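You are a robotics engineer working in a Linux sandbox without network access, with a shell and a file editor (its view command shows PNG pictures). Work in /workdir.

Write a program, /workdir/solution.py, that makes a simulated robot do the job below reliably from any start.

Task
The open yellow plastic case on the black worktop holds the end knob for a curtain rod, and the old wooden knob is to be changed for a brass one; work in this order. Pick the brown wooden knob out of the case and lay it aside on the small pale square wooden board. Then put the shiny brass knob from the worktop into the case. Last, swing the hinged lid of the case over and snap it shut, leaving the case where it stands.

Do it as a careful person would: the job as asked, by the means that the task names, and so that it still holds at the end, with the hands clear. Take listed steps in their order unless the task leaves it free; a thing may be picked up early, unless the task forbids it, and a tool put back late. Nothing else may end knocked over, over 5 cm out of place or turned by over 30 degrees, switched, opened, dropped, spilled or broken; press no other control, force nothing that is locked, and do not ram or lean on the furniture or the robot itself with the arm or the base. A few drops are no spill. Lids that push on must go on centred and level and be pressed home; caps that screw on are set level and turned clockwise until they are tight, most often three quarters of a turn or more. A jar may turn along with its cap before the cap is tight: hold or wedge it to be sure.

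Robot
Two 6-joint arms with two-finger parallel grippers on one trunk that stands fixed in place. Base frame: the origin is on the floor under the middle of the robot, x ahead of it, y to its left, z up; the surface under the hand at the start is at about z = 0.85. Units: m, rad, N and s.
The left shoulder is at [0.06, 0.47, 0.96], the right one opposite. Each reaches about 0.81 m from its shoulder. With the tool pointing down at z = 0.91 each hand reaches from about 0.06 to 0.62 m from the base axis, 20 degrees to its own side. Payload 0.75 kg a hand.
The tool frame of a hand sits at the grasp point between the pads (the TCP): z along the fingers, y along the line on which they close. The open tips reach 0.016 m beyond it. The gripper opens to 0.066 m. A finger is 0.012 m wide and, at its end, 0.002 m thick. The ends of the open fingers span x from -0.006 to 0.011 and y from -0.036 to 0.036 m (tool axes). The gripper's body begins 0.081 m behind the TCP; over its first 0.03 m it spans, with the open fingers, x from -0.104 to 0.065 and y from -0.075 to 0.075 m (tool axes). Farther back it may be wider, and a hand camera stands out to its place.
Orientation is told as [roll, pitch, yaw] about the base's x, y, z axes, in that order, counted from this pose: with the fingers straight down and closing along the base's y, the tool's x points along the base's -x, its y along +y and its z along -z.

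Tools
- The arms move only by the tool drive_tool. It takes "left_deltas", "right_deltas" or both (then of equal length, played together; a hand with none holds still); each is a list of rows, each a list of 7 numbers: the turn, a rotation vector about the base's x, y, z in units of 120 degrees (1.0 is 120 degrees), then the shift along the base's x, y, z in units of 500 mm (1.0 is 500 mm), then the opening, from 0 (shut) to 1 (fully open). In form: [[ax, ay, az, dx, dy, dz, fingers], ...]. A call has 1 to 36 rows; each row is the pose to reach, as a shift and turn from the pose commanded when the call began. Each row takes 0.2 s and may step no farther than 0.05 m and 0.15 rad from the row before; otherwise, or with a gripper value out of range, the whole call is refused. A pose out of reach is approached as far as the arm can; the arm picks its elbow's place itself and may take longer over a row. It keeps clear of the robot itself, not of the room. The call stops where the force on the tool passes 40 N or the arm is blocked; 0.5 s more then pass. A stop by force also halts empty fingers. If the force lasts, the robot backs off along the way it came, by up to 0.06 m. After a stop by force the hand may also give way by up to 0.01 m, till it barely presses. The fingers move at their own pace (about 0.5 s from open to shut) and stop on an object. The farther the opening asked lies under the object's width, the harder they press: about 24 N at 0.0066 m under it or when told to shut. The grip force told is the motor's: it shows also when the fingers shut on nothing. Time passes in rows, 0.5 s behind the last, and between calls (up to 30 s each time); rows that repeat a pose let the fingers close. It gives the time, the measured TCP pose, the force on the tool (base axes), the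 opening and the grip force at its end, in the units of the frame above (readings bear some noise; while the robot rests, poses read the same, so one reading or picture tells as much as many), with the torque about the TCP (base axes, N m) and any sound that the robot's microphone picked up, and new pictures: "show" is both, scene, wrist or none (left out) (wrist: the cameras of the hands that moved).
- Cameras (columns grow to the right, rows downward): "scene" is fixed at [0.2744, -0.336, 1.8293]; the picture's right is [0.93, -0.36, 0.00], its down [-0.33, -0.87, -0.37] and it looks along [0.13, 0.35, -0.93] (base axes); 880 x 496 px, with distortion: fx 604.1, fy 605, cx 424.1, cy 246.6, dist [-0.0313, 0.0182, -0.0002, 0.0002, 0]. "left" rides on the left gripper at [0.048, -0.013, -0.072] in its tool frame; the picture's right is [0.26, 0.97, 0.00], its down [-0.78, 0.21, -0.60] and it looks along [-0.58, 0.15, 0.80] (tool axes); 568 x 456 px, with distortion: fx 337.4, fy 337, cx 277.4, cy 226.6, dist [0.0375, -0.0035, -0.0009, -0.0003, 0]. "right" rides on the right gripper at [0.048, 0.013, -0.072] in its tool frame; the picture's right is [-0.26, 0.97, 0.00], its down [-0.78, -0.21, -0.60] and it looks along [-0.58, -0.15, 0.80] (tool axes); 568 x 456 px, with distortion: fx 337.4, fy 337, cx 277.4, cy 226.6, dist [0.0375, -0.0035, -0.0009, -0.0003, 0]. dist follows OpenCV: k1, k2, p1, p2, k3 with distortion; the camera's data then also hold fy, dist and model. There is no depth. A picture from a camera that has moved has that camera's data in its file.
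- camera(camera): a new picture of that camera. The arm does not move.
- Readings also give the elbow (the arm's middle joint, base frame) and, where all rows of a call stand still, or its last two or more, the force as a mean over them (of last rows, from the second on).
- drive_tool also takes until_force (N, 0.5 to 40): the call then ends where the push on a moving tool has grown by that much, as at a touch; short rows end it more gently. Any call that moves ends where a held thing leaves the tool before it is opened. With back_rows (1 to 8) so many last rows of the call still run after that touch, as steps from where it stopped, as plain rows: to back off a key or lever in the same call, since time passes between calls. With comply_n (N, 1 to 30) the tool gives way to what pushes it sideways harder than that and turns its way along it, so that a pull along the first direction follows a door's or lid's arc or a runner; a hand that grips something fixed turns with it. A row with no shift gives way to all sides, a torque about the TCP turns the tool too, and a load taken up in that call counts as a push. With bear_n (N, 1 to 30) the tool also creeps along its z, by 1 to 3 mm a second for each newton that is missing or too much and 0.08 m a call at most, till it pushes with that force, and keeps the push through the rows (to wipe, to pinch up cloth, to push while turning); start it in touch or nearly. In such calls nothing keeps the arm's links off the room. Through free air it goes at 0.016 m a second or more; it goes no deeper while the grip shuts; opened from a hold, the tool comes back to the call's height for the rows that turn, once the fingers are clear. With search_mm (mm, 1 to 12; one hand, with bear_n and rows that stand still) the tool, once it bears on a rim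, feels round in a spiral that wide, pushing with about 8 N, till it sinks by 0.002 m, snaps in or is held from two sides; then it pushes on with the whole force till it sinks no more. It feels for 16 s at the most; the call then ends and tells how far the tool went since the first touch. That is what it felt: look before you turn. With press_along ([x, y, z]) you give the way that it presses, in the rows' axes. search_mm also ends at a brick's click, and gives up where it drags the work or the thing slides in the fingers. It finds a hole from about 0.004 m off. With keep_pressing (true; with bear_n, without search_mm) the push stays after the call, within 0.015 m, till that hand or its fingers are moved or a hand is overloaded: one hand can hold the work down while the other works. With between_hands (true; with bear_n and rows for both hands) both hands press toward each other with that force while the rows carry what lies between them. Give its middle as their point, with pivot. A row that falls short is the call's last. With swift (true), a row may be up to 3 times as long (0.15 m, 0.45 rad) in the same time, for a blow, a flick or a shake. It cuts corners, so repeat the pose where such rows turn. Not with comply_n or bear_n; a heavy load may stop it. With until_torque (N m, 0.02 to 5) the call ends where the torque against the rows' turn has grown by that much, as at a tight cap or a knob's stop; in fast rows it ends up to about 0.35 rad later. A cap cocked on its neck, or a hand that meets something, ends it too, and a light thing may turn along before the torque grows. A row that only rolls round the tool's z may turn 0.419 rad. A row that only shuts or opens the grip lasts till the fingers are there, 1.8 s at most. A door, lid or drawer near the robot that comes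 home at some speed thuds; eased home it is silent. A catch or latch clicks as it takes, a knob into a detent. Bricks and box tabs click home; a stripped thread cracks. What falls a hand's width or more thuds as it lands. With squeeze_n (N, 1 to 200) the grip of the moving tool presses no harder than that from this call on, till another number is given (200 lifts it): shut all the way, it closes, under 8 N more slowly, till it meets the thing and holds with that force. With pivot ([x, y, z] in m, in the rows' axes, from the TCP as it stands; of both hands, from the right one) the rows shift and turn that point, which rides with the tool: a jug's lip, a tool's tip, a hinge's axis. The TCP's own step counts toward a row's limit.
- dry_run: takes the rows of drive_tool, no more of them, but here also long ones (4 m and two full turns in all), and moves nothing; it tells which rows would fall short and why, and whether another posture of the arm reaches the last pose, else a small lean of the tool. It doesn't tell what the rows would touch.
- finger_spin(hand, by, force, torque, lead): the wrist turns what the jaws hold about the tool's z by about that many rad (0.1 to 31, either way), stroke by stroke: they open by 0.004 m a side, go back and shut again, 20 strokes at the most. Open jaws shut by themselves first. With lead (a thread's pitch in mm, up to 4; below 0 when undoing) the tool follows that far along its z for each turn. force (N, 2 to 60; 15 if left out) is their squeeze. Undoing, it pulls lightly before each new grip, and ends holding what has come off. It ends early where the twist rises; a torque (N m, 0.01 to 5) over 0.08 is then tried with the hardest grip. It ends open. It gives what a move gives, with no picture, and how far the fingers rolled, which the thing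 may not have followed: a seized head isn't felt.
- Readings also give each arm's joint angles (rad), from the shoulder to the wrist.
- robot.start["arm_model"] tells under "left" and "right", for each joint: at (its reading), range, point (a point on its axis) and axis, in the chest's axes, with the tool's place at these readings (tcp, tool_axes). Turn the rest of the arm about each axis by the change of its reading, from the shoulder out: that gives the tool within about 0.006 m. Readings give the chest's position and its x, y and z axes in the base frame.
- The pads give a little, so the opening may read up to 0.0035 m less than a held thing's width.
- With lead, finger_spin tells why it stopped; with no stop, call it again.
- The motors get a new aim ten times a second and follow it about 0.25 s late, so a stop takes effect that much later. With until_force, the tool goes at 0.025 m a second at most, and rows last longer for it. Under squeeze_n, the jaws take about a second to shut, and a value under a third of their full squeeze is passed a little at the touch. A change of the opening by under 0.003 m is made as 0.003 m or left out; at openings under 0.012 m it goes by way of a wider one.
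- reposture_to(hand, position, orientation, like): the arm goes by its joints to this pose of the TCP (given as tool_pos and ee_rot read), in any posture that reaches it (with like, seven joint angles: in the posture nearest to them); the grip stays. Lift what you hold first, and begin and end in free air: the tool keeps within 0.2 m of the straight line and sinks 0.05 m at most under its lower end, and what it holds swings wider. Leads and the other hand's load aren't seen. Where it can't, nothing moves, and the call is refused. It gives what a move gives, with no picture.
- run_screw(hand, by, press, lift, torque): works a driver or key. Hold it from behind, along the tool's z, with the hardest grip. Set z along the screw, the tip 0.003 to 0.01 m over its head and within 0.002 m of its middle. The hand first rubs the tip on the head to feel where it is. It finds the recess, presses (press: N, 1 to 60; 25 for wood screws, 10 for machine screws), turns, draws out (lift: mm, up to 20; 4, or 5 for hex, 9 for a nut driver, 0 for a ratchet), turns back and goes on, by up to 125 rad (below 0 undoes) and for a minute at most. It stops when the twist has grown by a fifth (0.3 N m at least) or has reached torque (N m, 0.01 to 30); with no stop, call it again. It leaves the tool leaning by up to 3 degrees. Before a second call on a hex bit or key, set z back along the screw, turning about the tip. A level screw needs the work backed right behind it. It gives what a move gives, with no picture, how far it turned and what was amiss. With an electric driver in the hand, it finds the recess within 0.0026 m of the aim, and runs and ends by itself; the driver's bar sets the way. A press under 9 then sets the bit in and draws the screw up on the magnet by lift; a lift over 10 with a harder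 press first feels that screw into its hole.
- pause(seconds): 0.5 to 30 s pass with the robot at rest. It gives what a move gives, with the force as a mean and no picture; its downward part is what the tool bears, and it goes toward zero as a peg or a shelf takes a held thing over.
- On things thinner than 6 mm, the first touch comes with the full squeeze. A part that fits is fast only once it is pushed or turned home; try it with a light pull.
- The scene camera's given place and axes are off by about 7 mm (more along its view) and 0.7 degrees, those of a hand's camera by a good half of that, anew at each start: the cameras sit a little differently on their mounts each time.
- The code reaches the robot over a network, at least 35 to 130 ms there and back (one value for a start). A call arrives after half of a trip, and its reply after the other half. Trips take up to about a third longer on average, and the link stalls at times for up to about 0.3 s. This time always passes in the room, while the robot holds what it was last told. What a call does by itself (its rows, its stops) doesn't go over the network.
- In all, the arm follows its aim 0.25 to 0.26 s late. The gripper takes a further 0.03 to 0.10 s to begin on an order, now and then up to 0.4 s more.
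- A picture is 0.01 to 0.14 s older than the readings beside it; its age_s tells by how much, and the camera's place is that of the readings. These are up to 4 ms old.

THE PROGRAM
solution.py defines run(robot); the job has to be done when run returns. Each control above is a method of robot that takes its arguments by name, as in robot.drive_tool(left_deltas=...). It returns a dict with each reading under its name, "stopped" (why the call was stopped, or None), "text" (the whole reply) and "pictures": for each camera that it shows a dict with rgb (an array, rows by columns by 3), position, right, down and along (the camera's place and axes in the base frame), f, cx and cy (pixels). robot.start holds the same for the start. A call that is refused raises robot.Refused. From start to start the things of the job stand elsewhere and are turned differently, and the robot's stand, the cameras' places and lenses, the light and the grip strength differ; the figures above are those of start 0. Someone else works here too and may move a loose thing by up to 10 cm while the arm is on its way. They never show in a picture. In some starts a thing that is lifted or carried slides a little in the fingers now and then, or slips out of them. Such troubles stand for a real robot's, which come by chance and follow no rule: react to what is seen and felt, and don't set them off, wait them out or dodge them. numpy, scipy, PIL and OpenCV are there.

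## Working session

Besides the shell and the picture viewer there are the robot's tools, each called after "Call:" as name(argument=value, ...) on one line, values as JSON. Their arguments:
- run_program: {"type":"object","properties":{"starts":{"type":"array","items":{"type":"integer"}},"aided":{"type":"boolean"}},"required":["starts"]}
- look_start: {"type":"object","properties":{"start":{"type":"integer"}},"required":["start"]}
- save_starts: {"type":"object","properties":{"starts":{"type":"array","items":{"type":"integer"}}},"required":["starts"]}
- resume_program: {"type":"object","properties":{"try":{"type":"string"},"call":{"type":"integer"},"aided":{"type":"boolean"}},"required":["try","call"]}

Start 0 reads:
time: 0.0
left_tool_pos: [0.2793, 0.0802, 1.1375]
left_ee_rot: [0.011, 0.005, -0.002]
left_force: [-0.1, -0.1, 0.7]
left_wrist_torque: [0.07, -0.02, -0.01]
left_width: 0.0659
left_gripper_force: 0.1
left_joint angles: [1.058, 0.426, 0.0, 0.702, 0.0, 2.026, 1.056]
left_elbow: [0.1479, 0.315, 1.2079]
right_tool_pos: [0.3011, -0.1875, 1.138]
right_ee_rot: [-0.01, 0.005, 0.002]
right_force: [0.4, 0.0, 1.0]
right_wrist_torque: [0.0, -0.02, 0.02]
right_width: 0.0659
right_gripper_force: 0.0
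right_joint angles: [0.866, 0.087, 0.0, 1.197, -0.002, 1.868, 0.862]
right_elbow: [0.115, -0.405, 1.2541]
chest position: [0.0002, 0.0001, 0.9598]
chest axes: [[1.0, -0.0002, 0.0], [0.0002, 1.0, 0.0], [0.0, 0.0, 1.0]]
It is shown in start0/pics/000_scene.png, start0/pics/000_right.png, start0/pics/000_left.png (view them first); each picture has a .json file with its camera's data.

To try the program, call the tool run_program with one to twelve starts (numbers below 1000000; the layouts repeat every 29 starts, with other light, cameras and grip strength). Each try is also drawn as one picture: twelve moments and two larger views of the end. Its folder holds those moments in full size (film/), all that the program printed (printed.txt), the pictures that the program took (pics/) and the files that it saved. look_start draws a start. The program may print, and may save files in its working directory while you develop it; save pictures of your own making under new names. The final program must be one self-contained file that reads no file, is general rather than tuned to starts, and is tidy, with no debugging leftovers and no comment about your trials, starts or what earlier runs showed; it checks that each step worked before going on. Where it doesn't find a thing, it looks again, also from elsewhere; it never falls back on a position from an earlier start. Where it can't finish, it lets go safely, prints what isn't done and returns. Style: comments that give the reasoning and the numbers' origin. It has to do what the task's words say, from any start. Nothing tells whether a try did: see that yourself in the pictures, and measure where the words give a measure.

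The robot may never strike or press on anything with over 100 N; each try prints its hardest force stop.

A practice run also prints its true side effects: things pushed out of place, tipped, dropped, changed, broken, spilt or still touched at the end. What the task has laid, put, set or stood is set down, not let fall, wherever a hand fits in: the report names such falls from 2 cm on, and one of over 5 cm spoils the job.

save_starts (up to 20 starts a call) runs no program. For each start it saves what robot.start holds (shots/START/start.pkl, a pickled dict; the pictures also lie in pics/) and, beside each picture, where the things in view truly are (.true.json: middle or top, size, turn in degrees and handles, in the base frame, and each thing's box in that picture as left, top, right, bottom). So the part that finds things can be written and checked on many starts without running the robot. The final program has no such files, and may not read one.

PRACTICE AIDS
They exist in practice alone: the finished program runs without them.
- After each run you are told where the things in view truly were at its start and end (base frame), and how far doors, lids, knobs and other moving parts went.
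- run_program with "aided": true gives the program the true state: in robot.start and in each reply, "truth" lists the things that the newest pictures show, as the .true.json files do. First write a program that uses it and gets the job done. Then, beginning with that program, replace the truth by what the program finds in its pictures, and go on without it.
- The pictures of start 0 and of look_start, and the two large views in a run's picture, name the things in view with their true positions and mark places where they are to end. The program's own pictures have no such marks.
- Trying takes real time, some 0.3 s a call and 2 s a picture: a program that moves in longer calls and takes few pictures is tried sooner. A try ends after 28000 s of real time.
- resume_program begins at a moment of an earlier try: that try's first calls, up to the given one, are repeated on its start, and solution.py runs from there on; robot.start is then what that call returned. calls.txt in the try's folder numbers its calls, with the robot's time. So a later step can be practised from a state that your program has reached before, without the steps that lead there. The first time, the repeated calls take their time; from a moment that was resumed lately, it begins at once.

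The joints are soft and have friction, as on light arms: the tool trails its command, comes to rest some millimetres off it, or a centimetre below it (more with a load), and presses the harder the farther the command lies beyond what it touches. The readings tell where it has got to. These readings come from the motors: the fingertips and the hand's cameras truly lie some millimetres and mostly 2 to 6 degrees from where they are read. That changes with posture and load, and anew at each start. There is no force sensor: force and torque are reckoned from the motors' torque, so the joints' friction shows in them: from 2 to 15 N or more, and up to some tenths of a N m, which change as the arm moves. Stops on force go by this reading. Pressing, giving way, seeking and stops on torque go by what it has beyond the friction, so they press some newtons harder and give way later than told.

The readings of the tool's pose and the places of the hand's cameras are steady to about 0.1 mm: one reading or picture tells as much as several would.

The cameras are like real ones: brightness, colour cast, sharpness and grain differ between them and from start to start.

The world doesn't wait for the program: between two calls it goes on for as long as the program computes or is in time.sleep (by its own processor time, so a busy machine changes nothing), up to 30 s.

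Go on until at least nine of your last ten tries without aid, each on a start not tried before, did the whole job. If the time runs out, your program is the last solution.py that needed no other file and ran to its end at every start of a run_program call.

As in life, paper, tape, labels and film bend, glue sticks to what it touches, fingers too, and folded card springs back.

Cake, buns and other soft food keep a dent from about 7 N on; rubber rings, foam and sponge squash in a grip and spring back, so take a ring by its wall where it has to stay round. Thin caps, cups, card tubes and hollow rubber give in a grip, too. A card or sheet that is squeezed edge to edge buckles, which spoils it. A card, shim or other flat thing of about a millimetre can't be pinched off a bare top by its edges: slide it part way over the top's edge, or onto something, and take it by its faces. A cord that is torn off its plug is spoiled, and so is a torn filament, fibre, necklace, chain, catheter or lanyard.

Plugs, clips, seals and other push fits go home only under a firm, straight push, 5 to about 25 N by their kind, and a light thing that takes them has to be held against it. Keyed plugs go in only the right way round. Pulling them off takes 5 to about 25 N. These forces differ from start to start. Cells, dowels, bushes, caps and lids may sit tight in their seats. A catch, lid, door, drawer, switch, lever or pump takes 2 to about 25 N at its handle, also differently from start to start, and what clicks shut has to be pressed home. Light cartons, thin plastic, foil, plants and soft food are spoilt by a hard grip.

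```bash
cd /workdir; ls -laR . | head -50; cat start0/pics/*.json; nproc; free -g; python3 -c "import cv2, scipy, numpy; print(cv2.__version__, scipy.__version__, numpy.__version__)"
```

```text
.:
total 16
drwxr-xr-x  4 agent agent 4096 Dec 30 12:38 .
drwxr-xr-x 22 root  root  4096 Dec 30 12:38 ..
drwxr-xr-x  2 agent agent 4096 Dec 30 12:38 pics
drwxr-xr-x  3 agent agent 4096 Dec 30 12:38 start0

./pics:
total 8
drwxr-xr-x 2 agent agent 4096 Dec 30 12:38 .
drwxr-xr-x 4 agent agent 4096 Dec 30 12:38 ..

./start0:
total 12
drwxr-xr-x 3 agent agent 4096 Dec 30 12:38 .
drwxr-xr-x 4 agent agent 4096 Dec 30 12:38 ..
drwxr-xr-x 2 agent agent 4096 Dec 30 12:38 pics

./start0/pics:
total 1248
drwxr-xr-x 2 agent agent   4096 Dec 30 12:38 .
drwxr-xr-x 3 agent agent   4096 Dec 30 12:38 ..
-rw-r--r-- 1 agent agent    278 Jan  1  1970 000_left.json
-rw-r--r-- 1 agent agent 324667 Jan  1  1970 000_left.png
-rw-r--r-- 1 agent agent    280 Jan  1  1970 000_right.json
-rw-r--r-- 1 agent agent 359139 Jan  1  1970 000_right.png
-rw-r--r-- 1 agent agent    277 Jan  1  1970 000_scene.json
-rw-r--r-- 1 agent agent 568004 Jan  1  1970 000_scene.png
{"position": [0.2311, 0.0672, 1.2095], "right": [-0.2548, 0.9669, 0.0123], "down": [0.7792, 0.1978, 0.5947], "along": [0.5726, 0.1611, -0.8039], "f": 337.4, "cx": 277.4, "cy": 226.6, "fy": 337.0, "dist": [0.0375, -0.0035, -0.0009, -0.0003, 0], "model": "radial", "age_s": 0.023}{"position": [0.2531, -0.1732, 1.2105], "right": [0.2546, 0.967, -0.0096], "down": [0.7793, -0.1993, 0.5941], "along": [0.5726, -0.1588, -0.8044], "f": 337.4, "cx": 277.4, "cy": 226.6, "fy": 337.0, "dist": [0.0375, -0.0035, -0.0009, -0.0003, 0], "model": "radial", "age_s": 0.034}{"position": [0.2744, -0.336, 1.8293], "right": [0.9337, -0.3581, 0.0], "down": [-0.3325, -0.8667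, -0.3719], "along": [0.1332, 0.3472, -0.9283], "f": 604.1, "cx": 424.1, "cy": 246.6, "fy": 605.0, "dist": [-0.0313, 0.0182, -0.0002, 0.0002, 0], "model": "radial", "age_s": 0.031}2
               total        used        free      shared  buff/cache   available
Mem:               3           0           3           0           0           3
Swap:              0           0           0
4.12.0 1.16.1 2.3.5
```

View /workdir/start0/pics/000_scene.png

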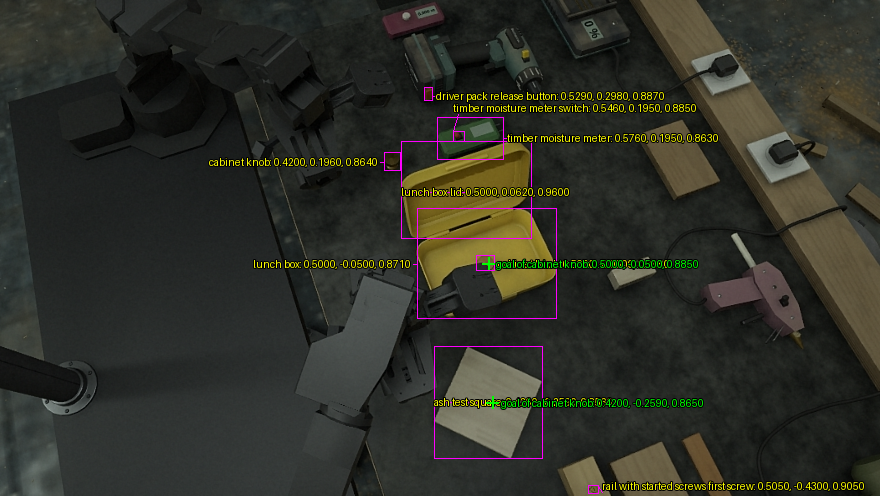

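View /workdir/start0/pics/000_right.png

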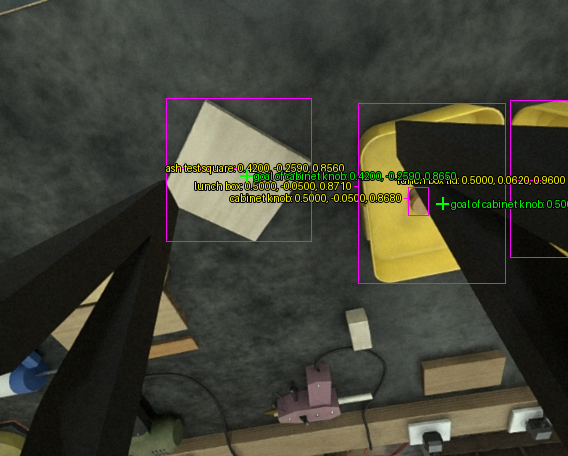

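View /workdir/start0/pics/000_left.png

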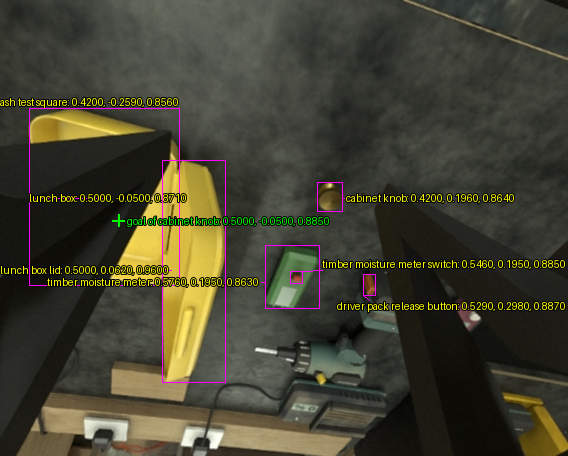

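Call:
save_starts(starts=[0,1,2,3,4,5,6,7,8,9,10,11,12,13,14,15,16,17,18,19])

```text
shots/0: start.pkl, pics/000_scene.true.json, pics/000_right.true.json, pics/000_left.true.json
shots/1: start.pkl, pics/000_scene.true.json, pics/000_right.true.json, pics/000_left.true.json
shots/2: start.pkl, pics/000_scene.true.json, pics/000_right.true.json, pics/000_left.true.json
shots/3: start.pkl, pics/000_scene.true.json, pics/000_right.true.json, pics/000_left.true.json
shots/4: start.pkl, pics/000_scene.true.json, pics/000_right.true.json, pics/000_left.true.json
shots/5: start.pkl, pics/000_scene.true.json, pics/000_right.true.json, pics/000_left.true.json
shots/6: start.pkl, pics/000_scene.true.json, pics/000_right.true.json, pics/000_left.true.json
shots/7: start.pkl, pics/000_scene.true.json, pics/000_right.true.json, pics/000_left.true.json
shots/8: start.pkl, pics/000_scene.true.json, pics/000_right.true.json, pics/000_left.true.json
shots/9: start.pkl, pics/000_scene.true.json, pics/000_right.true.json, pics/000_left.true.json
shots/10: start.pkl, pics/000_scene.true.json, pics/000_right.true.json, pics/000_left.true.json
shots/11: start.pkl, pics/000_scene.true.json, pics/000_right.true.json, pics/000_left.true.json
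shots/12: start.pkl, pics/000_scene.true.json, pics/000_right.true.json, pics/000_left.true.json
shots/13: start.pkl, pics/000_scene.true.json, pics/000_right.true.json, pics/000_left.true.json
shots/14: start.pkl, pics/000_scene.true.json, pics/000_right.true.json, pics/000_left.true.json
shots/15: start.pkl, pics/000_scene.true.json, pics/000_right.true.json, pics/000_left.true.json
shots/16: start.pkl, pics/000_scene.true.json, pics/000_right.true.json, pics/000_left.true.json
shots/17: start.pkl, pics/000_scene.true.json, pics/000_right.true.json, pics/000_left.true.json
shots/18: start.pkl, pics/000_scene.true.json, pics/000_right.true.json, pics/000_left.true.json
shots/19: start.pkl, pics/000_scene.true.json, pics/000_right.true.json, pics/000_left.true.json
```

```bash
cd /workdir; ls; ls shots | head -40; ls -R shots/0; cat shots/0/pics/*scene*.true.json
```

```text
pics
shots
start0
0
1
10
11
12
13
14
15
16
17
18
19
2
3
4
5
6
7
8
9
shots/0:
pics
start.pkl

shots/0/pics:
000_left.json
000_left.png
000_left.true.json
000_right.json
000_right.png
000_right.true.json
000_scene.json
000_scene.png
000_scene.true.json
{"time_s": 0.0, "things": [{"name": "cabinet knob", "centre": [0.5, -0.05, 0.868], "size": [0.03, 0.029, 0.028], "yaw": -90.0, "tilt": 0, "foot_top_z": [0.854, 0.882], "box": [476, 255, 494, 270]}, {"name": "ash test square", "centre": [0.42, -0.259, 0.856], "size": [0.13, 0.13, 0.012], "yaw": 134.0, "tilt": 0, "foot_top_z": [0.85, 0.862], "box": [434, 346, 542, 458]}, {"name": "cabinet knob", "centre": [0.42, 0.196, 0.864], "size": [0.03, 0.029, 0.028], "yaw": -32.0, "tilt": 0, "foot_top_z": [0.85, 0.878], "box": [384, 152, 400, 170]}, {"name": "lunch box", "centre": [0.5, -0.05, 0.871], "size": [0.21, 0.138, 0.043], "yaw": 0.0, "tilt": 0, "foot_top_z":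 [0.85, 0.893], "box": [417, 208, 556, 318]}, {"name": "lunch box lid", "centre": [0.5, 0.062, 0.96], "handles": [[0.5, 0.064, 1.031]], "moves": "turns", "axis": [-1.0, 0.0, 0.0], "pivot": [0.5, 0.021, 0.894], "now": 105.0, "shut_open": [0.0, 105.0], "box": [401, 141, 531, 238]}, {"name": "timber moisture meter switch", "centre": [0.546, 0.195, 0.885], "handles": [[0.546, 0.195, 0.884]], "moves": "turns", "axis": [0.0, 1.0, 0.0], "pivot": [0.55, 0.195, 0.876], "now": -0.0, "shut_open": [0.0, 50.0], "box": [453, 131, 464, 141]}, {"name": "rail with started screws first screw", "centre": [0.505, -0.43, 0.905], "moves": "slides", "axis": [0.0, 0.0, -1.0], "now": 0.0, "shut_open": [0.0, 0.022], "box": [588, 485, 598, 493]}, {"name": "driver pack release button", "centre": [0.529, 0.298, 0.887], "handles": [[0.529, 0.292, 0.887]], "moves": "slides", "axis": [0.0, 1.0, 0.0], "now": -0.0, "shut_open": [0.0, 0.004], "box": [424, 87, 432, 100]}, {"name": "timber moisture meter", "centre": [0.576, 0.195, 0.863], "size": [0.122, 0.05, 0.026], "yaw": 0.0, "tilt": 0, "foot_top_z": [0.85, 0.876], "handles": [[0.54, 0.195, 0.863]], "box": [437, 117, 503, 159]}]}
```

```bash
cd /workdir; cat > dump.py <<'E'
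import json,glob,pickle,sys
import numpy as np
for s in range(29):
    try: d=pickle.load(open(f'shots/{s}/start.pkl','rb'))
    except FileNotFoundError: continue
    th={}
    for c in ['scene','left','right']:
        for t in json.load(open(f'shots/{s}/pics/000_{c}.true.json'))['things']:
            th[(t['name'],tuple(t['centre']))]=t
    print('---',s, d['left_tool_pos'], d['right_tool_pos'], d['pictures']['scene']['position'], d['chest position'] if 'chest position' in d else '')
    for (n,c),t in th.items():
        if any(k in n for k in ['knob','lunch','square']):
            print('   ',n,c,{k:v for k,v in t.items() if k not in('name','centre','box','moves','tilt')})
    print('    other:',[(n,c[:2]) for (n,c),t in th.items() if not any(k in n for k in ['knob','lunch','square'])])
E
python3 dump.py; python3 -c "
import pickle
d=pickle.load(open('/workdir/shots/0/start.pkl','rb'))
for k,v in d.items():
    if k=='pictures':
        for c,p in v.items(): print(c,{a:(b if a!='rgb' else b.shape) for a,b in p.items()})
    else: print(repr(k),v)
"
```

```text
--- 0 [0.2793, 0.0802, 1.1375] [0.3011, -0.1875, 1.138] [ 0.2744 -0.336   1.8293] [0.0002, 0.0001, 0.9598]
    cabinet knob (0.5, -0.05, 0.868) {'size': [0.03, 0.029, 0.028], 'yaw': -90.0, 'foot_top_z': [0.854, 0.882]}
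    ash test square (0.42, -0.259, 0.856) {'size': [0.13, 0.13, 0.012], 'yaw': 134.0, 'foot_top_z': [0.85, 0.862]}
    cabinet knob (0.42, 0.196, 0.864) {'size': [0.03, 0.029, 0.028], 'yaw': -32.0, 'foot_top_z': [0.85, 0.878]}
    lunch box (0.5, -0.05, 0.871) {'size': [0.21, 0.138, 0.043], 'yaw': 0.0, 'foot_top_z': [0.85, 0.893]}
    lunch box lid (0.5, 0.062, 0.96) {'handles': [[0.5, 0.064, 1.031]], 'axis': [-1.0, 0.0, 0.0], 'pivot': [0.5, 0.021, 0.894], 'now': 105.0, 'shut_open': [0.0, 105.0]}
    other: [('timber moisture meter switch', (0.546, 0.195)), ('rail with started screws first screw', (0.505, -0.43)), ('driver pack release button', (0.529, 0.298)), ('timber moisture meter', (0.576, 0.195))]
--- 1 [0.2629, 0.1228, 1.1372] [0.2774, -0.0857, 1.1369] [0.6932 0.0021 1.8176] [0.0001, -0.0, 0.96]
    cabinet knob (0.5, 0.0, 0.868) {'size': [0.03, 0.029, 0.028], 'yaw': -90.0, 'foot_top_z': [0.854, 0.882]}
    ash test square (0.436, -0.235, 0.856) {'size': [0.13, 0.13, 0.012], 'yaw': 93.0, 'foot_top_z': [0.85, 0.862]}
    cabinet knob (0.442, 0.235, 0.864) {'size': [0.03, 0.029, 0.028], 'yaw': -36.0, 'foot_top_z': [0.85, 0.878]}
    lunch box (0.5, 0.0, 0.871) {'size': [0.21, 0.138, 0.043], 'yaw': 0.0, 'foot_top_z': [0.85, 0.893]}
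    lunch box lid (0.5, 0.112, 0.96) {'handles': [[0.5, 0.114, 1.031]], 'axis': [-1.0, 0.0, 0.0], 'pivot': [0.5, 0.071, 0.894], 'now': 105.0, 'shut_open': [0.0, 105.0]}
    other: [('timber moisture meter switch', (0.546, 0.245)), ('timber moisture meter', (0.576, 0.245)), ('rail with started screws first screw', (0.505, -0.38)), ('driver pack release button', (0.529, 0.348))]
--- 2 [0.2721, 0.1007, 1.137] [0.3105, -0.1717, 1.1377] [ 0.087  -0.113   1.8154] [0.0002, -0.0001, 0.96]
    cabinet knob (0.5, 0.0, 0.868) {'size': [0.03, 0.029, 0.028], 'yaw': -90.0, 'foot_top_z': [0.854, 0.882]}
    ash test square (0.321, -0.255, 0.856) {'size': [0.13, 0.13, 0.012], 'yaw': 15.0, 'foot_top_z': [0.85, 0.862]}
    cabinet knob (0.331, 0.069, 0.864) {'size': [0.03, 0.029, 0.028], 'yaw': 34.0, 'foot_top_z': [0.85, 0.878]}
    lunch box (0.5, 0.0, 0.871) {'size': [0.21, 0.138, 0.043], 'yaw': 0.0, 'foot_top_z': [0.85, 0.893]}
    lunch box lid (0.5, 0.112, 0.96) {'handles': [[0.5, 0.114, 1.031]], 'axis': [-1.0, 0.0, 0.0], 'pivot': [0.5, 0.071, 0.894], 'now': 105.0, 'shut_open': [0.0, 105.0]}
    other: [('rail with started screws first screw', (0.505, -0.38)), ('timber moisture meter switch', (0.546, 0.245)), ('rail with started screws second screw', (0.505, -0.44)), ('rail with started screws', (0.505, -0.44)), ('timber moisture meter', (0.576, 0.245)), ('driver pack release button', (0.529, 0.348)), ('worktop second top drawer', (0.44, -0.157))]
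--- 3 [0.2761, 0.0902, 1.1366] [0.2768, -0.0866, 1.1367] [ 0.5471 -0.0443  1.8366] [-0.0, -0.0001, 0.9599]
    cabinet knob (0.5, 0.0, 0.868) {'size': [0.03, 0.029, 0.028], 'yaw': -90.0, 'foot_top_z': [0.854, 0.882]}
    ash test square (0.353, -0.226, 0.856) {'size': [0.13, 0.13, 0.012], 'yaw': 40.0, 'foot_top_z': [0.85, 0.862]}
    cabinet knob (0.373, 0.199, 0.864) {'size': [0.03, 0.029, 0.028], 'yaw': -11.0, 'foot_top_z': [0.85, 0.878]}
    lunch box (0.5, 0.0, 0.871) {'size': [0.21, 0.138, 0.043], 'yaw': 0.0, 'foot_top_z': [0.85, 0.893]}
    lunch box lid (0.5, 0.112, 0.96) {'handles': [[0.5, 0.114, 1.031]], 'axis': [-1.0, 0.0, 0.0], 'pivot': [0.5, 0.071, 0.894], 'now': 105.0, 'shut_open': [0.0, 105.0]}
    other: [('timber moisture meter switch', (0.546, 0.245)), ('timber moisture meter', (0.576, 0.245)), ('rail with started screws first screw', (0.505, -0.38)), ('driver pack release button', (0.529, 0.348))]
--- 4 [0.257, 0.1357, 1.138] [0.2704, -0.1044, 1.1373] [ 0.3774 -0.1118  1.8538] [-0.0001, -0.0001, 0.9601]
    cabinet knob (0.5, 0.0, 0.868) {'size': [0.03, 0.029, 0.028], 'yaw': -90.0, 'foot_top_z': [0.854, 0.882]}
    ash test square (0.478, -0.196, 0.856) {'size': [0.13, 0.13, 0.012], 'yaw': -58.0, 'foot_top_z': [0.85, 0.862]}
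    cabinet knob (0.281, 0.161, 0.864) {'size': [0.03, 0.029, 0.028], 'yaw': 106.0, 'foot_top_z': [0.85, 0.878]}
    lunch box (0.5, 0.0, 0.871) {'size': [0.21, 0.138, 0.043], 'yaw': 0.0, 'foot_top_z': [0.85, 0.893]}
    lunch box lid (0.5, 0.112, 0.96) {'handles': [[0.5, 0.114, 1.031]], 'axis': [-1.0, 0.0, 0.0], 'pivot': [0.5, 0.071, 0.894], 'now': 105.0, 'shut_open': [0.0, 105.0]}
    other: [('timber moisture meter switch', (0.546, 0.245)), ('rail with started screws first screw', (0.505, -0.38)), ('driver pack release button', (0.529, 0.348)), ('timber moisture meter', (0.576, 0.245))]
--- 5 [0.268, 0.1103, 1.1374] [0.2768, -0.0887, 1.1367] [ 0.3209 -0.0981  2.1868] [-0.0, 0.0, 0.9598]
    cabinet knob (0.5, 0.0, 0.868) {'size': [0.03, 0.029, 0.028], 'yaw': -90.0, 'foot_top_z': [0.854, 0.882]}
    ash test square (0.382, -0.165, 0.856) {'size': [0.13, 0.13, 0.012], 'yaw': -96.0, 'foot_top_z': [0.85, 0.862]}
    cabinet knob (0.45, 0.235, 0.864) {'size': [0.03, 0.029, 0.028], 'yaw': -109.0, 'foot_top_z': [0.85, 0.878]}
    lunch box (0.5, 0.0, 0.871) {'size': [0.21, 0.138, 0.043], 'yaw': 0.0, 'foot_top_z': [0.85, 0.893]}
    lunch box lid (0.5, 0.112, 0.96) {'handles': [[0.5, 0.114, 1.031]], 'axis': [-1.0, 0.0, 0.0], 'pivot': [0.5, 0.071, 0.894], 'now': 105.0, 'shut_open': [0.0, 105.0]}
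    other: [('timber moisture meter switch', (0.546, 0.245)), ('timber moisture meter', (0.576, 0.245)), ('driver pack release button', (0.529, 0.348)), ('rail with started screws first screw', (0.505, -0.38))]
--- 6 [0.2628, 0.1237, 1.1372] [0.3005, -0.4701, 1.1579] [ 0.6328 -0.0692  1.9358] [0.0, 0.0, 0.9597]
    cabinet knob (0.5, 0.05, 0.868) {'size': [0.03, 0.029, 0.028], 'yaw': -90.0, 'foot_top_z': [0.854, 0.882]}
    ash test square (0.464, -0.154, 0.856) {'size': [0.13, 0.13, 0.012], 'yaw': -96.0, 'foot_top_z': [0.85, 0.862]}
    cabinet knob (0.379, 0.325, 0.864) {'size': [0.03, 0.029, 0.028], 'yaw': -114.0, 'foot_top_z': [0.85, 0.878]}
    lunch box (0.5, 0.05, 0.871) {'size': [0.21, 0.138, 0.043], 'yaw': 0.0, 'foot_top_z': [0.85, 0.893]}
    lunch box lid (0.5, 0.162, 0.96) {'handles': [[0.5, 0.164, 1.031]], 'axis': [-1.0, 0.0, 0.0], 'pivot': [0.5, 0.121, 0.894], 'now': 105.0, 'shut_open': [0.0, 105.0]}
    other: [('rail with started screws third screw', (0.505, -0.45)), ('rail with started screws second screw', (0.505, -0.39)), ('rail with started screws first screw', (0.505, -0.33)), ('rail with started screws', (0.505, -0.39)), ('dusty laminate panel', (0.35, -0.67)), ('timber moisture meter switch', (0.546, 0.295)), ('plywood backing board', (0.6, -0.41)), ('sealant gun trigger', (0.598, -0.625))]
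--- 7 [0.2618, 0.1261, 1.1631] [0.2834, -0.0641, 1.1362] [ 0.5075 -0.2586  1.7826] [0.0, -0.0002, 0.96]
    cabinet knob (0.5, 0.05, 0.868) {'size': [0.03, 0.029, 0.028], 'yaw': -90.0, 'foot_top_z': [0.854, 0.882]}
    ash test square (0.379, -0.164, 0.856) {'size': [0.13, 0.13, 0.012], 'yaw': 67.0, 'foot_top_z': [0.85, 0.862]}
    cabinet knob (0.363, 0.191, 0.864) {'size': [0.03, 0.029, 0.028], 'yaw': 10.0, 'foot_top_z': [0.85, 0.878]}
    lunch box (0.5, 0.05, 0.871) {'size': [0.21, 0.138, 0.043], 'yaw': 0.0, 'foot_top_z': [0.85, 0.893]}
    lunch box lid (0.5, 0.162, 0.96) {'handles': [[0.5, 0.164, 1.031]], 'axis': [-1.0, 0.0, 0.0], 'pivot': [0.5, 0.121, 0.894], 'now': 105.0, 'shut_open': [0.0, 105.0]}
    other: [('rail with started screws first screw', (0.505, -0.33)), ('timber moisture meter switch', (0.546, 0.295))]
--- 8 [0.3121, 0.169, 1.1376] [0.2796, -0.0774, 1.137] [ 0.4001 -0.1057  1.9139] [-0.0002, 0.0, 0.9599]
    cabinet knob (0.55, 0.05, 0.868) {'size': [0.03, 0.029, 0.028], 'yaw': -90.0, 'foot_top_z': [0.854, 0.882]}
    ash test square (0.381, -0.245, 0.856) {'size': [0.13, 0.13, 0.012], 'yaw': -163.0, 'foot_top_z': [0.85, 0.862]}
    cabinet knob (0.509, 0.355, 0.864) {'size': [0.03, 0.029, 0.028], 'yaw': 67.0, 'foot_top_z': [0.85, 0.878]}
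    lunch box (0.55, 0.05, 0.871) {'size': [0.21, 0.138, 0.043], 'yaw': 0.0, 'foot_top_z': [0.85, 0.893]}
    lunch box lid (0.55, 0.162, 0.96) {'handles': [[0.55, 0.164, 1.031]], 'axis': [-1.0, 0.0, 0.0], 'pivot': [0.55, 0.121, 0.894], 'now': 105.0, 'shut_open': [0.0, 105.0]}
    other: [('timber moisture meter switch', (0.596, 0.295)), ('driver pack release button', (0.579, 0.398)), ('timber moisture meter', (0.626, 0.295)), ('rail with started screws first screw', (0.555, -0.33))]
--- 9 [0.2854, 0.0566, 1.1389] [0.3094, -0.1727, 1.1382] [ 0.3    -0.3813  1.8458] [-0.0001, -0.0, 0.96]
    cabinet knob (0.5, -0.1, 0.868) {'size': [0.03, 0.029, 0.028], 'yaw': -90.0, 'foot_top_z': [0.854, 0.882]}
    ash test square (0.336, -0.341, 0.856) {'size': [0.13, 0.13, 0.012], 'yaw': 34.0, 'foot_top_z': [0.85, 0.862]}
    cabinet knob (0.404, 0.158, 0.864) {'size': [0.03, 0.029, 0.028], 'yaw': 41.0, 'foot_top_z': [0.85, 0.878]}
    lunch box (0.5, -0.1, 0.871) {'size': [0.21, 0.138, 0.043], 'yaw': 0.0, 'foot_top_z': [0.85, 0.893]}
    lunch box lid (0.5, 0.012, 0.96) {'handles': [[0.5, 0.014, 1.031]], 'axis': [-1.0, 0.0, 0.0], 'pivot': [0.5, -0.029, 0.894], 'now': 105.0, 'shut_open': [0.0, 105.0]}
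    other: [('timber moisture meter switch', (0.546, 0.145)), ('driver pack release button', (0.529, 0.248)), ('timber moisture meter', (0.576, 0.145)), ('rail with started screws first screw', (0.505, -0.48)), ('cordless tool battery pack', (0.539, 0.304))]
--- 10 [0.2562, 0.1363, 1.138] [0.2749, -0.0934, 1.137] [6.3170e-01 1.0000e-04 1.8068e+00] [-0.0, 0.0001, 0.9601]
    cabinet knob (0.5, 0.0, 0.868) {'size': [0.03, 0.029, 0.028], 'yaw': -90.0, 'foot_top_z': [0.854, 0.882]}
    ash test square (0.364, -0.199, 0.856) {'size': [0.13, 0.13, 0.012], 'yaw': 123.0, 'foot_top_z': [0.85, 0.862]}
    cabinet knob (0.314, 0.215, 0.864) {'size': [0.03, 0.029, 0.028], 'yaw': 178.0, 'foot_top_z': [0.85, 0.878]}
    lunch box (0.5, 0.0, 0.871) {'size': [0.21, 0.138, 0.043], 'yaw': 0.0, 'foot_top_z': [0.85, 0.893]}
    lunch box lid (0.5, 0.112, 0.96) {'handles': [[0.5, 0.114, 1.031]], 'axis': [-1.0, 0.0, 0.0], 'pivot': [0.5, 0.071, 0.894], 'now': 105.0, 'shut_open': [0.0, 105.0]}
    other: [('timber moisture meter switch', (0.546, 0.245)), ('driver pack release button', (0.529, 0.348)), ('timber moisture meter', (0.576, 0.245)), ('rail with started screws first screw', (0.505, -0.38))]
--- 11 [0.2721, 0.1026, 1.137] [0.2628, -0.123, 1.1653] [ 0.5379 -0.0139  1.889 ] [-0.0001, -0.0001, 0.96]
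    cabinet knob (0.5, 0.0, 0.868) {'size': [0.03, 0.029, 0.028], 'yaw': -90.0, 'foot_top_z': [0.854, 0.882]}
    ash test square (0.33, -0.287, 0.856) {'size': [0.13, 0.13, 0.012], 'yaw': -120.0, 'foot_top_z': [0.85, 0.862]}
    cabinet knob (0.311, 0.277, 0.864) {'size': [0.03, 0.029, 0.028], 'yaw': 17.0, 'foot_top_z': [0.85, 0.878]}
    lunch box (0.5, 0.0, 0.871) {'size': [0.21, 0.138, 0.043], 'yaw': 0.0, 'foot_top_z': [0.85, 0.893]}
    lunch box lid (0.5, 0.112, 0.96) {'handles': [[0.5, 0.114, 1.031]], 'axis': [-1.0, 0.0, 0.0], 'pivot': [0.5, 0.071, 0.894], 'now': 105.0, 'shut_open': [0.0, 105.0]}
    other: [('timber moisture meter switch', (0.546, 0.245)), ('timber moisture meter', (0.576, 0.245)), ('driver pack release button', (0.529, 0.348)), ('rail with started screws first screw', (0.505, -0.38))]
--- 12 [0.2837, 0.0605, 1.1359] [0.3, -0.1894, 1.1375] [ 0.4551 -0.3721  1.875 ] [-0.0001, -0.0, 0.9599]
    cabinet knob (0.5, -0.05, 0.868) {'size': [0.03, 0.029, 0.028], 'yaw': -90.0, 'foot_top_z': [0.854, 0.882]}
    ash test square (0.362, -0.377, 0.856) {'size': [0.13, 0.13, 0.012], 'yaw': 3.0, 'foot_top_z': [0.85, 0.862]}
    cabinet knob (0.466, 0.247, 0.864) {'size': [0.03, 0.029, 0.028], 'yaw': -110.0, 'foot_top_z': [0.85, 0.878]}
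    lunch box (0.5, -0.05, 0.871) {'size': [0.21, 0.138, 0.043], 'yaw': 0.0, 'foot_top_z': [0.85, 0.893]}
    lunch box lid (0.5, 0.062, 0.96) {'handles': [[0.5, 0.064, 1.031]], 'axis': [-1.0, 0.0, 0.0], 'pivot': [0.5, 0.021, 0.894], 'now': 105.0, 'shut_open': [0.0, 105.0]}
    other: [('timber moisture meter switch', (0.546, 0.195)), ('rail with started screws first screw', (0.505, -0.43)), ('timber moisture meter', (0.576, 0.195)), ('driver pack release button', (0.529, 0.298)), ('rail with started screws second screw', (0.505, -0.49))]
--- 13 [0.26, 0.1294, 1.1371] [0.2667, -0.114, 1.1378] [ 0.6526 -0.1474  1.8354] [-0.0001, 0.0001, 0.96]
    cabinet knob (0.5, 0.0, 0.868) {'size': [0.03, 0.029, 0.028], 'yaw': -90.0, 'foot_top_z': [0.854, 0.882]}
    ash test square (0.448, -0.206, 0.856) {'size': [0.13, 0.13, 0.012], 'yaw': -143.0, 'foot_top_z': [0.85, 0.862]}
    cabinet knob (0.469, 0.246, 0.864) {'size': [0.03, 0.029, 0.028], 'yaw': 70.0, 'foot_top_z': [0.85, 0.878]}
    lunch box (0.5, 0.0, 0.871) {'size': [0.21, 0.138, 0.043], 'yaw': 0.0, 'foot_top_z': [0.85, 0.893]}
    lunch box lid (0.5, 0.112, 0.96) {'handles': [[0.5, 0.114, 1.031]], 'axis': [-1.0, 0.0, 0.0], 'pivot': [0.5, 0.071, 0.894], 'now': 105.0, 'shut_open': [0.0, 105.0]}
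    other: [('timber moisture meter switch', (0.546, 0.245)), ('driver pack release button', (0.529, 0.348)), ('rail with started screws first screw', (0.505, -0.38)), ('timber moisture meter', (0.576, 0.245))]
--- 14 [0.2708, 0.1055, 1.1368] [0.2684, -0.11, 1.1371] [ 0.5053 -0.1016  1.8594] [0.0001, -0.0001, 0.9599]
    cabinet knob (0.5, 0.0, 0.868) {'size': [0.03, 0.029, 0.028], 'yaw': -90.0, 'foot_top_z': [0.854, 0.882]}
    ash test square (0.328, -0.325, 0.856) {'size': [0.13, 0.13, 0.012], 'yaw': 75.0, 'foot_top_z': [0.85, 0.862]}
    cabinet knob (0.374, 0.101, 0.864) {'size': [0.03, 0.029, 0.028], 'yaw': -114.0, 'foot_top_z': [0.85, 0.878]}
    lunch box (0.5, 0.0, 0.871) {'size': [0.21, 0.138, 0.043], 'yaw': 0.0, 'foot_top_z': [0.85, 0.893]}
    lunch box lid (0.5, 0.112, 0.96) {'handles': [[0.5, 0.114, 1.031]], 'axis': [-1.0, 0.0, 0.0], 'pivot': [0.5, 0.071, 0.894], 'now': 105.0, 'shut_open': [0.0, 105.0]}
    other: [('timber moisture meter switch', (0.546, 0.245)), ('rail with started screws first screw', (0.505, -0.38)), ('timber moisture meter', (0.576, 0.245)), ('driver pack release button', (0.529, 0.348))]
--- 15 [0.3003, 0.4703, 1.1583] [0.2604, -0.1279, 1.1377] [ 0.7044 -0.0285  1.9124] [0.0002, -0.0001, 0.96]
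    cabinet knob (0.5, -0.05, 0.868) {'size': [0.03, 0.029, 0.028], 'yaw': -90.0, 'foot_top_z': [0.854, 0.882]}
    ash test square (0.358, -0.286, 0.856) {'size': [0.13, 0.13, 0.012], 'yaw': 67.0, 'foot_top_z': [0.85, 0.862]}
    cabinet knob (0.321, 0.094, 0.864) {'size': [0.03, 0.029, 0.028], 'yaw': -133.0, 'foot_top_z': [0.85, 0.878]}
    lunch box (0.5, -0.05, 0.871) {'size': [0.21, 0.138, 0.043], 'yaw': 0.0, 'foot_top_z': [0.85, 0.893]}
    lunch box lid (0.5, 0.062, 0.96) {'handles': [[0.5, 0.064, 1.031]], 'axis': [-1.0, 0.0, 0.0], 'pivot': [0.5, 0.021, 0.894], 'now': 105.0, 'shut_open': [0.0, 105.0]}
    other: [('laser distance meter measure button', (0.555, 0.49)), ('cordless tool battery pack', (0.539, 0.354)), ('driver pack release button', (0.529, 0.298)), ('laser distance meter', (0.57, 0.49))]
--- 16 [0.2741, 0.0963, 1.1366] [0.2702, -0.1055, 1.137] [ 0.4707 -0.0949  1.8357] [-0.0001, 0.0001, 0.9599]
    cabinet knob (0.5, 0.0, 0.868) {'size': [0.03, 0.029, 0.028], 'yaw': -90.0, 'foot_top_z': [0.854, 0.882]}
    ash test square (0.296, -0.214, 0.856) {'size': [0.13, 0.13, 0.012], 'yaw': 105.0, 'foot_top_z': [0.85, 0.862]}
    cabinet knob (0.433, 0.219, 0.864) {'size': [0.03, 0.029, 0.028], 'yaw': 174.0, 'foot_top_z': [0.85, 0.878]}
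    lunch box (0.5, 0.0, 0.871) {'size': [0.21, 0.138, 0.043], 'yaw': 0.0, 'foot_top_z': [0.85, 0.893]}
    lunch box lid (0.5, 0.112, 0.96) {'handles': [[0.5, 0.114, 1.031]], 'axis': [-1.0, 0.0, 0.0], 'pivot': [0.5, 0.071, 0.894], 'now': 105.0, 'shut_open': [0.0, 105.0]}
    other: [('timber moisture meter switch', (0.546, 0.245)), ('timber moisture meter', (0.576, 0.245)), ('rail with started screws first screw', (0.505, -0.38)), ('driver pack release button', (0.529, 0.348))]
--- 17 [0.3002, 0.47, 1.1578] [0.2901, -0.2038, 1.138] [0.0975 0.5909 1.7786] [0.0, -0.0001, 0.9599]
    cabinet knob (0.5, -0.05, 0.868) {'size': [0.03, 0.029, 0.028], 'yaw': -90.0, 'foot_top_z': [0.854, 0.882]}
    ash test square (0.317, -0.33, 0.856) {'size': [0.13, 0.13, 0.012], 'yaw': 122.0, 'foot_top_z': [0.85, 0.862]}
    cabinet knob (0.421, 0.068, 0.864) {'size': [0.03, 0.029, 0.028], 'yaw': -29.0, 'foot_top_z': [0.85, 0.878]}
    lunch box (0.5, -0.05, 0.871) {'size': [0.21, 0.138, 0.043], 'yaw': 0.0, 'foot_top_z': [0.85, 0.893]}
    lunch box lid (0.5, 0.062, 0.96) {'handles': [[0.5, 0.064, 1.031]], 'axis': [-1.0, 0.0, 0.0], 'pivot': [0.5, 0.021, 0.894], 'now': 105.0, 'shut_open': [0.0, 105.0]}
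    other: [('laser distance meter measure button', (0.555, 0.49)), ('cordless tool battery pack', (0.539, 0.354)), ('laser distance meter', (0.57, 0.49)), ('rail with started screws', (0.505, -0.49))]
--- 18 [0.258, 0.1338, 1.1375] [0.2673, -0.1124, 1.137] [ 0.5367 -0.2312  1.8162] [0.0, 0.0001, 0.9601]
    cabinet knob (0.55, 0.0, 0.868) {'size': [0.03, 0.029, 0.028], 'yaw': -90.0, 'foot_top_z': [0.854, 0.882]}
    ash test square (0.332, -0.193, 0.856) {'size': [0.13, 0.13, 0.012], 'yaw': -158.0, 'foot_top_z': [0.85, 0.862]}
    cabinet knob (0.364, 0.281, 0.864) {'size': [0.03, 0.029, 0.028], 'yaw': -6.0, 'foot_top_z': [0.85, 0.878]}
    lunch box (0.55, 0.0, 0.871) {'size': [0.21, 0.138, 0.043], 'yaw': 0.0, 'foot_top_z': [0.85, 0.893]}
    lunch box lid (0.55, 0.112, 0.96) {'handles': [[0.55, 0.114, 1.031]], 'axis': [-1.0, 0.0, 0.0], 'pivot': [0.55, 0.071, 0.894], 'now': 105.0, 'shut_open': [0.0, 105.0]}
    other: [('timber moisture meter switch', (0.596, 0.245))]
--- 19 [0.2629, 0.1241, 1.1372] [0.3109, -0.1695, 1.1369] [ 0.3846 -0.2892  1.8934] [-0.0, 0.0002, 0.9598]
    cabinet knob (0.5, 0.0, 0.868) {'size': [0.03, 0.029, 0.028], 'yaw': -90.0, 'foot_top_z': [0.854, 0.882]}
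    ash test square (0.372, -0.345, 0.856) {'size': [0.13, 0.13, 0.012], 'yaw': 116.0, 'foot_top_z': [0.85, 0.862]}
    cabinet knob (0.309, 0.221, 0.864) {'size': [0.03, 0.029, 0.028], 'yaw': 86.0, 'foot_top_z': [0.85, 0.878]}
    lunch box (0.5, 0.0, 0.871) {'size': [0.21, 0.138, 0.043], 'yaw': 0.0, 'foot_top_z': [0.85, 0.893]}
    lunch box lid (0.5, 0.112, 0.96) {'handles': [[0.5, 0.114, 1.031]], 'axis': [-1.0, 0.0, 0.0], 'pivot': [0.5, 0.071, 0.894], 'now': 105.0, 'shut_open': [0.0, 105.0]}
    other: [('rail with started screws first screw', (0.505, -0.38)), ('timber moisture meter switch', (0.546, 0.245)), ('rail with started screws second screw', (0.505, -0.44)), ('rail with started screws', (0.505, -0.44)), ('driver pack release button', (0.529, 0.348)), ('timber moisture meter', (0.576, 0.245)), ('rail with started screws third screw', (0.505, -0.5))]
'stopped' None
'text' time: 0.0
left_tool_pos: [0.2793, 0.0802, 1.1375]
left_ee_rot: [0.011, 0.005, -0.002]
left_force: [-0.1, -0.1, 0.7]
left_wrist_torque: [0.07, -0.02, -0.01]
left_width: 0.0659
left_gripper_force: 0.1
left_joint angles: [1.058, 0.426, 0.0, 0.702, 0.0, 2.026, 1.056]
left_elbow: [0.1479, 0.315, 1.2079]
right_tool_pos: [0.3011, -0.1875, 1.138]
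right_ee_rot: [-0.01, 0.005, 0.002]
right_force: [0.4, 0.0, 1.0]
right_wrist_torque: [0.0, -0.02, 0.02]
right_width: 0.0659
right_gripper_force: 0.0
right_joint angles: [0.866, 0.087, 0.0, 1.197, -0.002, 1.868, 0.862]
right_elbow: [0.115, -0.405, 1.2541]
chest position: [0.0002, 0.0001, 0.9598]
chest axes: [[1.0, -0.0002, 0.0], [0.0002, 1.0, 0.0], [0.0, 0.0, 1.0]]
'time' 0.0
'left_tool_pos' [0.2793, 0.0802, 1.1375]
'left_ee_rot' [0.011, 0.005, -0.002]
'left_force' [-0.1, -0.1, 0.7]
'left_wrist_torque' [0.07, -0.02, -0.01]
'left_width' 0.0659
'left_gripper_force' 0.1
'left_joint angles' [1.058, 0.426, 0.0, 0.702, 0.0, 2.026, 1.056]
'left_elbow' [0.1479, 0.315, 1.2079]
'right_tool_pos' [0.3011, -0.1875, 1.138]
'right_ee_rot' [-0.01, 0.005, 0.002]
'right_force' [0.4, 0.0, 1.0]
'right_wrist_torque' [0.0, -0.02, 0.02]
'right_width' 0.0659
'right_gripper_force' 0.0
'right_joint angles' [0.866, 0.087, 0.0, 1.197, -0.002, 1.868, 0.862]
'right_elbow' [0.115, -0.405, 1.2541]
'chest position' [0.0002, 0.0001, 0.9598]
'chest axes' [[1.0, -0.0002, 0.0], [0.0002, 1.0, 0.0], [0.0, 0.0, 1.0]]
scene {'position': array([ 0.2744, -0.336 ,  1.8293]), 'right': array([ 0.9337, -0.3581,  0.    ]), 'down': array([-0.3325, -0.8667, -0.3719]), 'along': array([ 0.1332,  0.3472, -0.9283]), 'f': 604.1, 'cx': 424.1, 'cy': 246.6, 'fy': 605.0, 'dist': array([-0.0313,  0.0182, -0.0002,  0.0002,  0.    ]), 'model': 'radial', 'age_s': 0.031, 'rgb': (496, 880, 3)}
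right {'position': array([ 0.2531, -0.1732,  1.2105]), 'right': array([ 0.2546,  0.967 , -0.0096]), 'down': array([ 0.7793, -0.1993,  0.5941]), 'along': array([ 0.5726, -0.1588, -0.8044]), 'f': 337.4, 'cx': 277.4, 'cy': 226.6, 'fy': 337.0, 'dist': array([ 0.0375, -0.0035, -0.0009, -0.0003,  0.    ]), 'model': 'radial', 'age_s': 0.034, 'rgb': (456, 568, 3)}
left {'position': array([0.2311, 0.0672, 1.2095]), 'right': array([-0.2548,  0.9669,  0.0123]), 'down': array([0.7792, 0.1978, 0.5947]), 'along': array([ 0.5726,  0.1611, -0.8039]), 'f': 337.4, 'cx': 277.4, 'cy': 226.6, 'fy': 337.0, 'dist': array([ 0.0375, -0.0035, -0.0009, -0.0003,  0.    ]), 'model': 'radial', 'age_s': 0.023, 'rgb': (456, 568, 3)}
'arm_model' {'left': {'at': [1.05819, 0.42656, 0.0, 0.70092, 0.00017, 2.02563, 1.05627], 'range': [[-3.05433, 3.05433], [-1.81514, 1.22173], [0.0, 0.0], [0.03491, 3.10669], [-3.05433, 3.05433], [-1.8326, 2.19911], [-3.05433, 3.05433]], 'point': [[0.06, 0.47, -0.0481], [0.06, 0.47, 0.0], [0.06, 0.47, 0.0], [0.1474, 0.3146, 0.2485], [0.236, 0.1571, 0.3343], [0.2803, 0.0784, 0.3772], [0.2797, 0.0795, 0.2724]], 'axis': [[0.0, 0.0, -1.0], [0.8715, 0.4904, 0.0], [0.0, 0.0, 0.0], [0.8715, 0.4904, 0.0], [-0.443, 0.7873, -0.429], [0.8716, 0.4903, -0.0002], [0.0058, -0.0099, 0.9999]], 'slides': [False, False, False, False, False, False, False], 'tcp': [0.2793, 0.0804, 0.1774], 'tool_axes': [[-1.0, 0.0012, 0.005], [0.0013, 1.0, 0.0099], [-0.005, 0.0099, -0.9999]]}, 'right': {'at': [0.86586, 0.08796, 0.0, 1.19799, -0.00227, 1.8668, 0.86307], 'range': [[-3.05433, 3.05433], [-1.81514, 1.22173], [0.0, 0.0], [0.03491, 3.10669], [-3.05433, 3.05433], [-1.8326, 2.19911], [-3.05433, 3.05433]], 'point': [[0.06, -0.47, -0.048], [0.06, -0.47, 0.0], [0.06, -0.47, 0.0], [0.1155, -0.4047, 0.2936], [0.2399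, -0.2585, 0.3498], [0.3021, -0.1854, 0.3779], [0.3015, -0.1865, 0.2731]], 'axis': [[0.0, 0.0, 1.0], [-0.7617, 0.6479, 0.0], [0.0, 0.0, 0.0], [-0.7617, 0.6479, 0.0], [0.6219, 0.731, 0.2809], [-0.7613, 0.6484, -0.0022], [-0.0056, -0.01, -0.9999]], 'slides': [False, False, False, False, False, False, False], 'tcp': [0.301, -0.1874, 0.1781], 'tool_axes': [[-1.0, -0.0014, 0.0048], [-0.0014, 1.0, -0.01], [-0.0048, -0.01, -0.9999]]}}
```

Call:
save_starts(starts=[20,21,22,23,24,25,26,27,28,29,30,31,32,33,34,35,36,37,38,39])

```text
shots/20: start.pkl, pics/000_scene.true.json, pics/000_right.true.json, pics/000_left.true.json
shots/21: start.pkl, pics/000_scene.true.json, pics/000_right.true.json, pics/000_left.true.json
shots/22: start.pkl, pics/000_scene.true.json, pics/000_right.true.json, pics/000_left.true.json
shots/23: start.pkl, pics/000_scene.true.json, pics/000_right.true.json, pics/000_left.true.json
shots/24: start.pkl, pics/000_scene.true.json, pics/000_right.true.json, pics/000_left.true.json
shots/25: start.pkl, pics/000_scene.true.json, pics/000_right.true.json, pics/000_left.true.json
shots/26: start.pkl, pics/000_scene.true.json, pics/000_right.true.json, pics/000_left.true.json
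shots/27: start.pkl, pics/000_scene.true.json, pics/000_right.true.json, pics/000_left.true.json
shots/28: start.pkl, pics/000_scene.true.json, pics/000_right.true.json, pics/000_left.true.json
shots/29: start.pkl, pics/000_scene.true.json, pics/000_right.true.json, pics/000_left.true.json
shots/30: start.pkl, pics/000_scene.true.json, pics/000_right.true.json, pics/000_left.true.json
shots/31: start.pkl, pics/000_scene.true.json, pics/000_right.true.json, pics/000_left.true.json
shots/32: start.pkl, pics/000_scene.true.json, pics/000_right.true.json, pics/000_left.true.json
shots/33: start.pkl, pics/000_scene.true.json, pics/000_right.true.json, pics/000_left.true.json
shots/34: start.pkl, pics/000_scene.true.json, pics/000_right.true.json, pics/000_left.true.json
shots/35: start.pkl, pics/000_scene.true.json, pics/000_right.true.json, pics/000_left.true.json
shots/36: start.pkl, pics/000_scene.true.json, pics/000_right.true.json, pics/000_left.true.json
shots/37: start.pkl, pics/000_scene.true.json, pics/000_right.true.json, pics/000_left.true.json
shots/38: start.pkl, pics/000_scene.true.json, pics/000_right.true.json, pics/000_left.true.json
shots/39: start.pkl, pics/000_scene.true.json, pics/000_right.true.json, pics/000_left.true.json
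```

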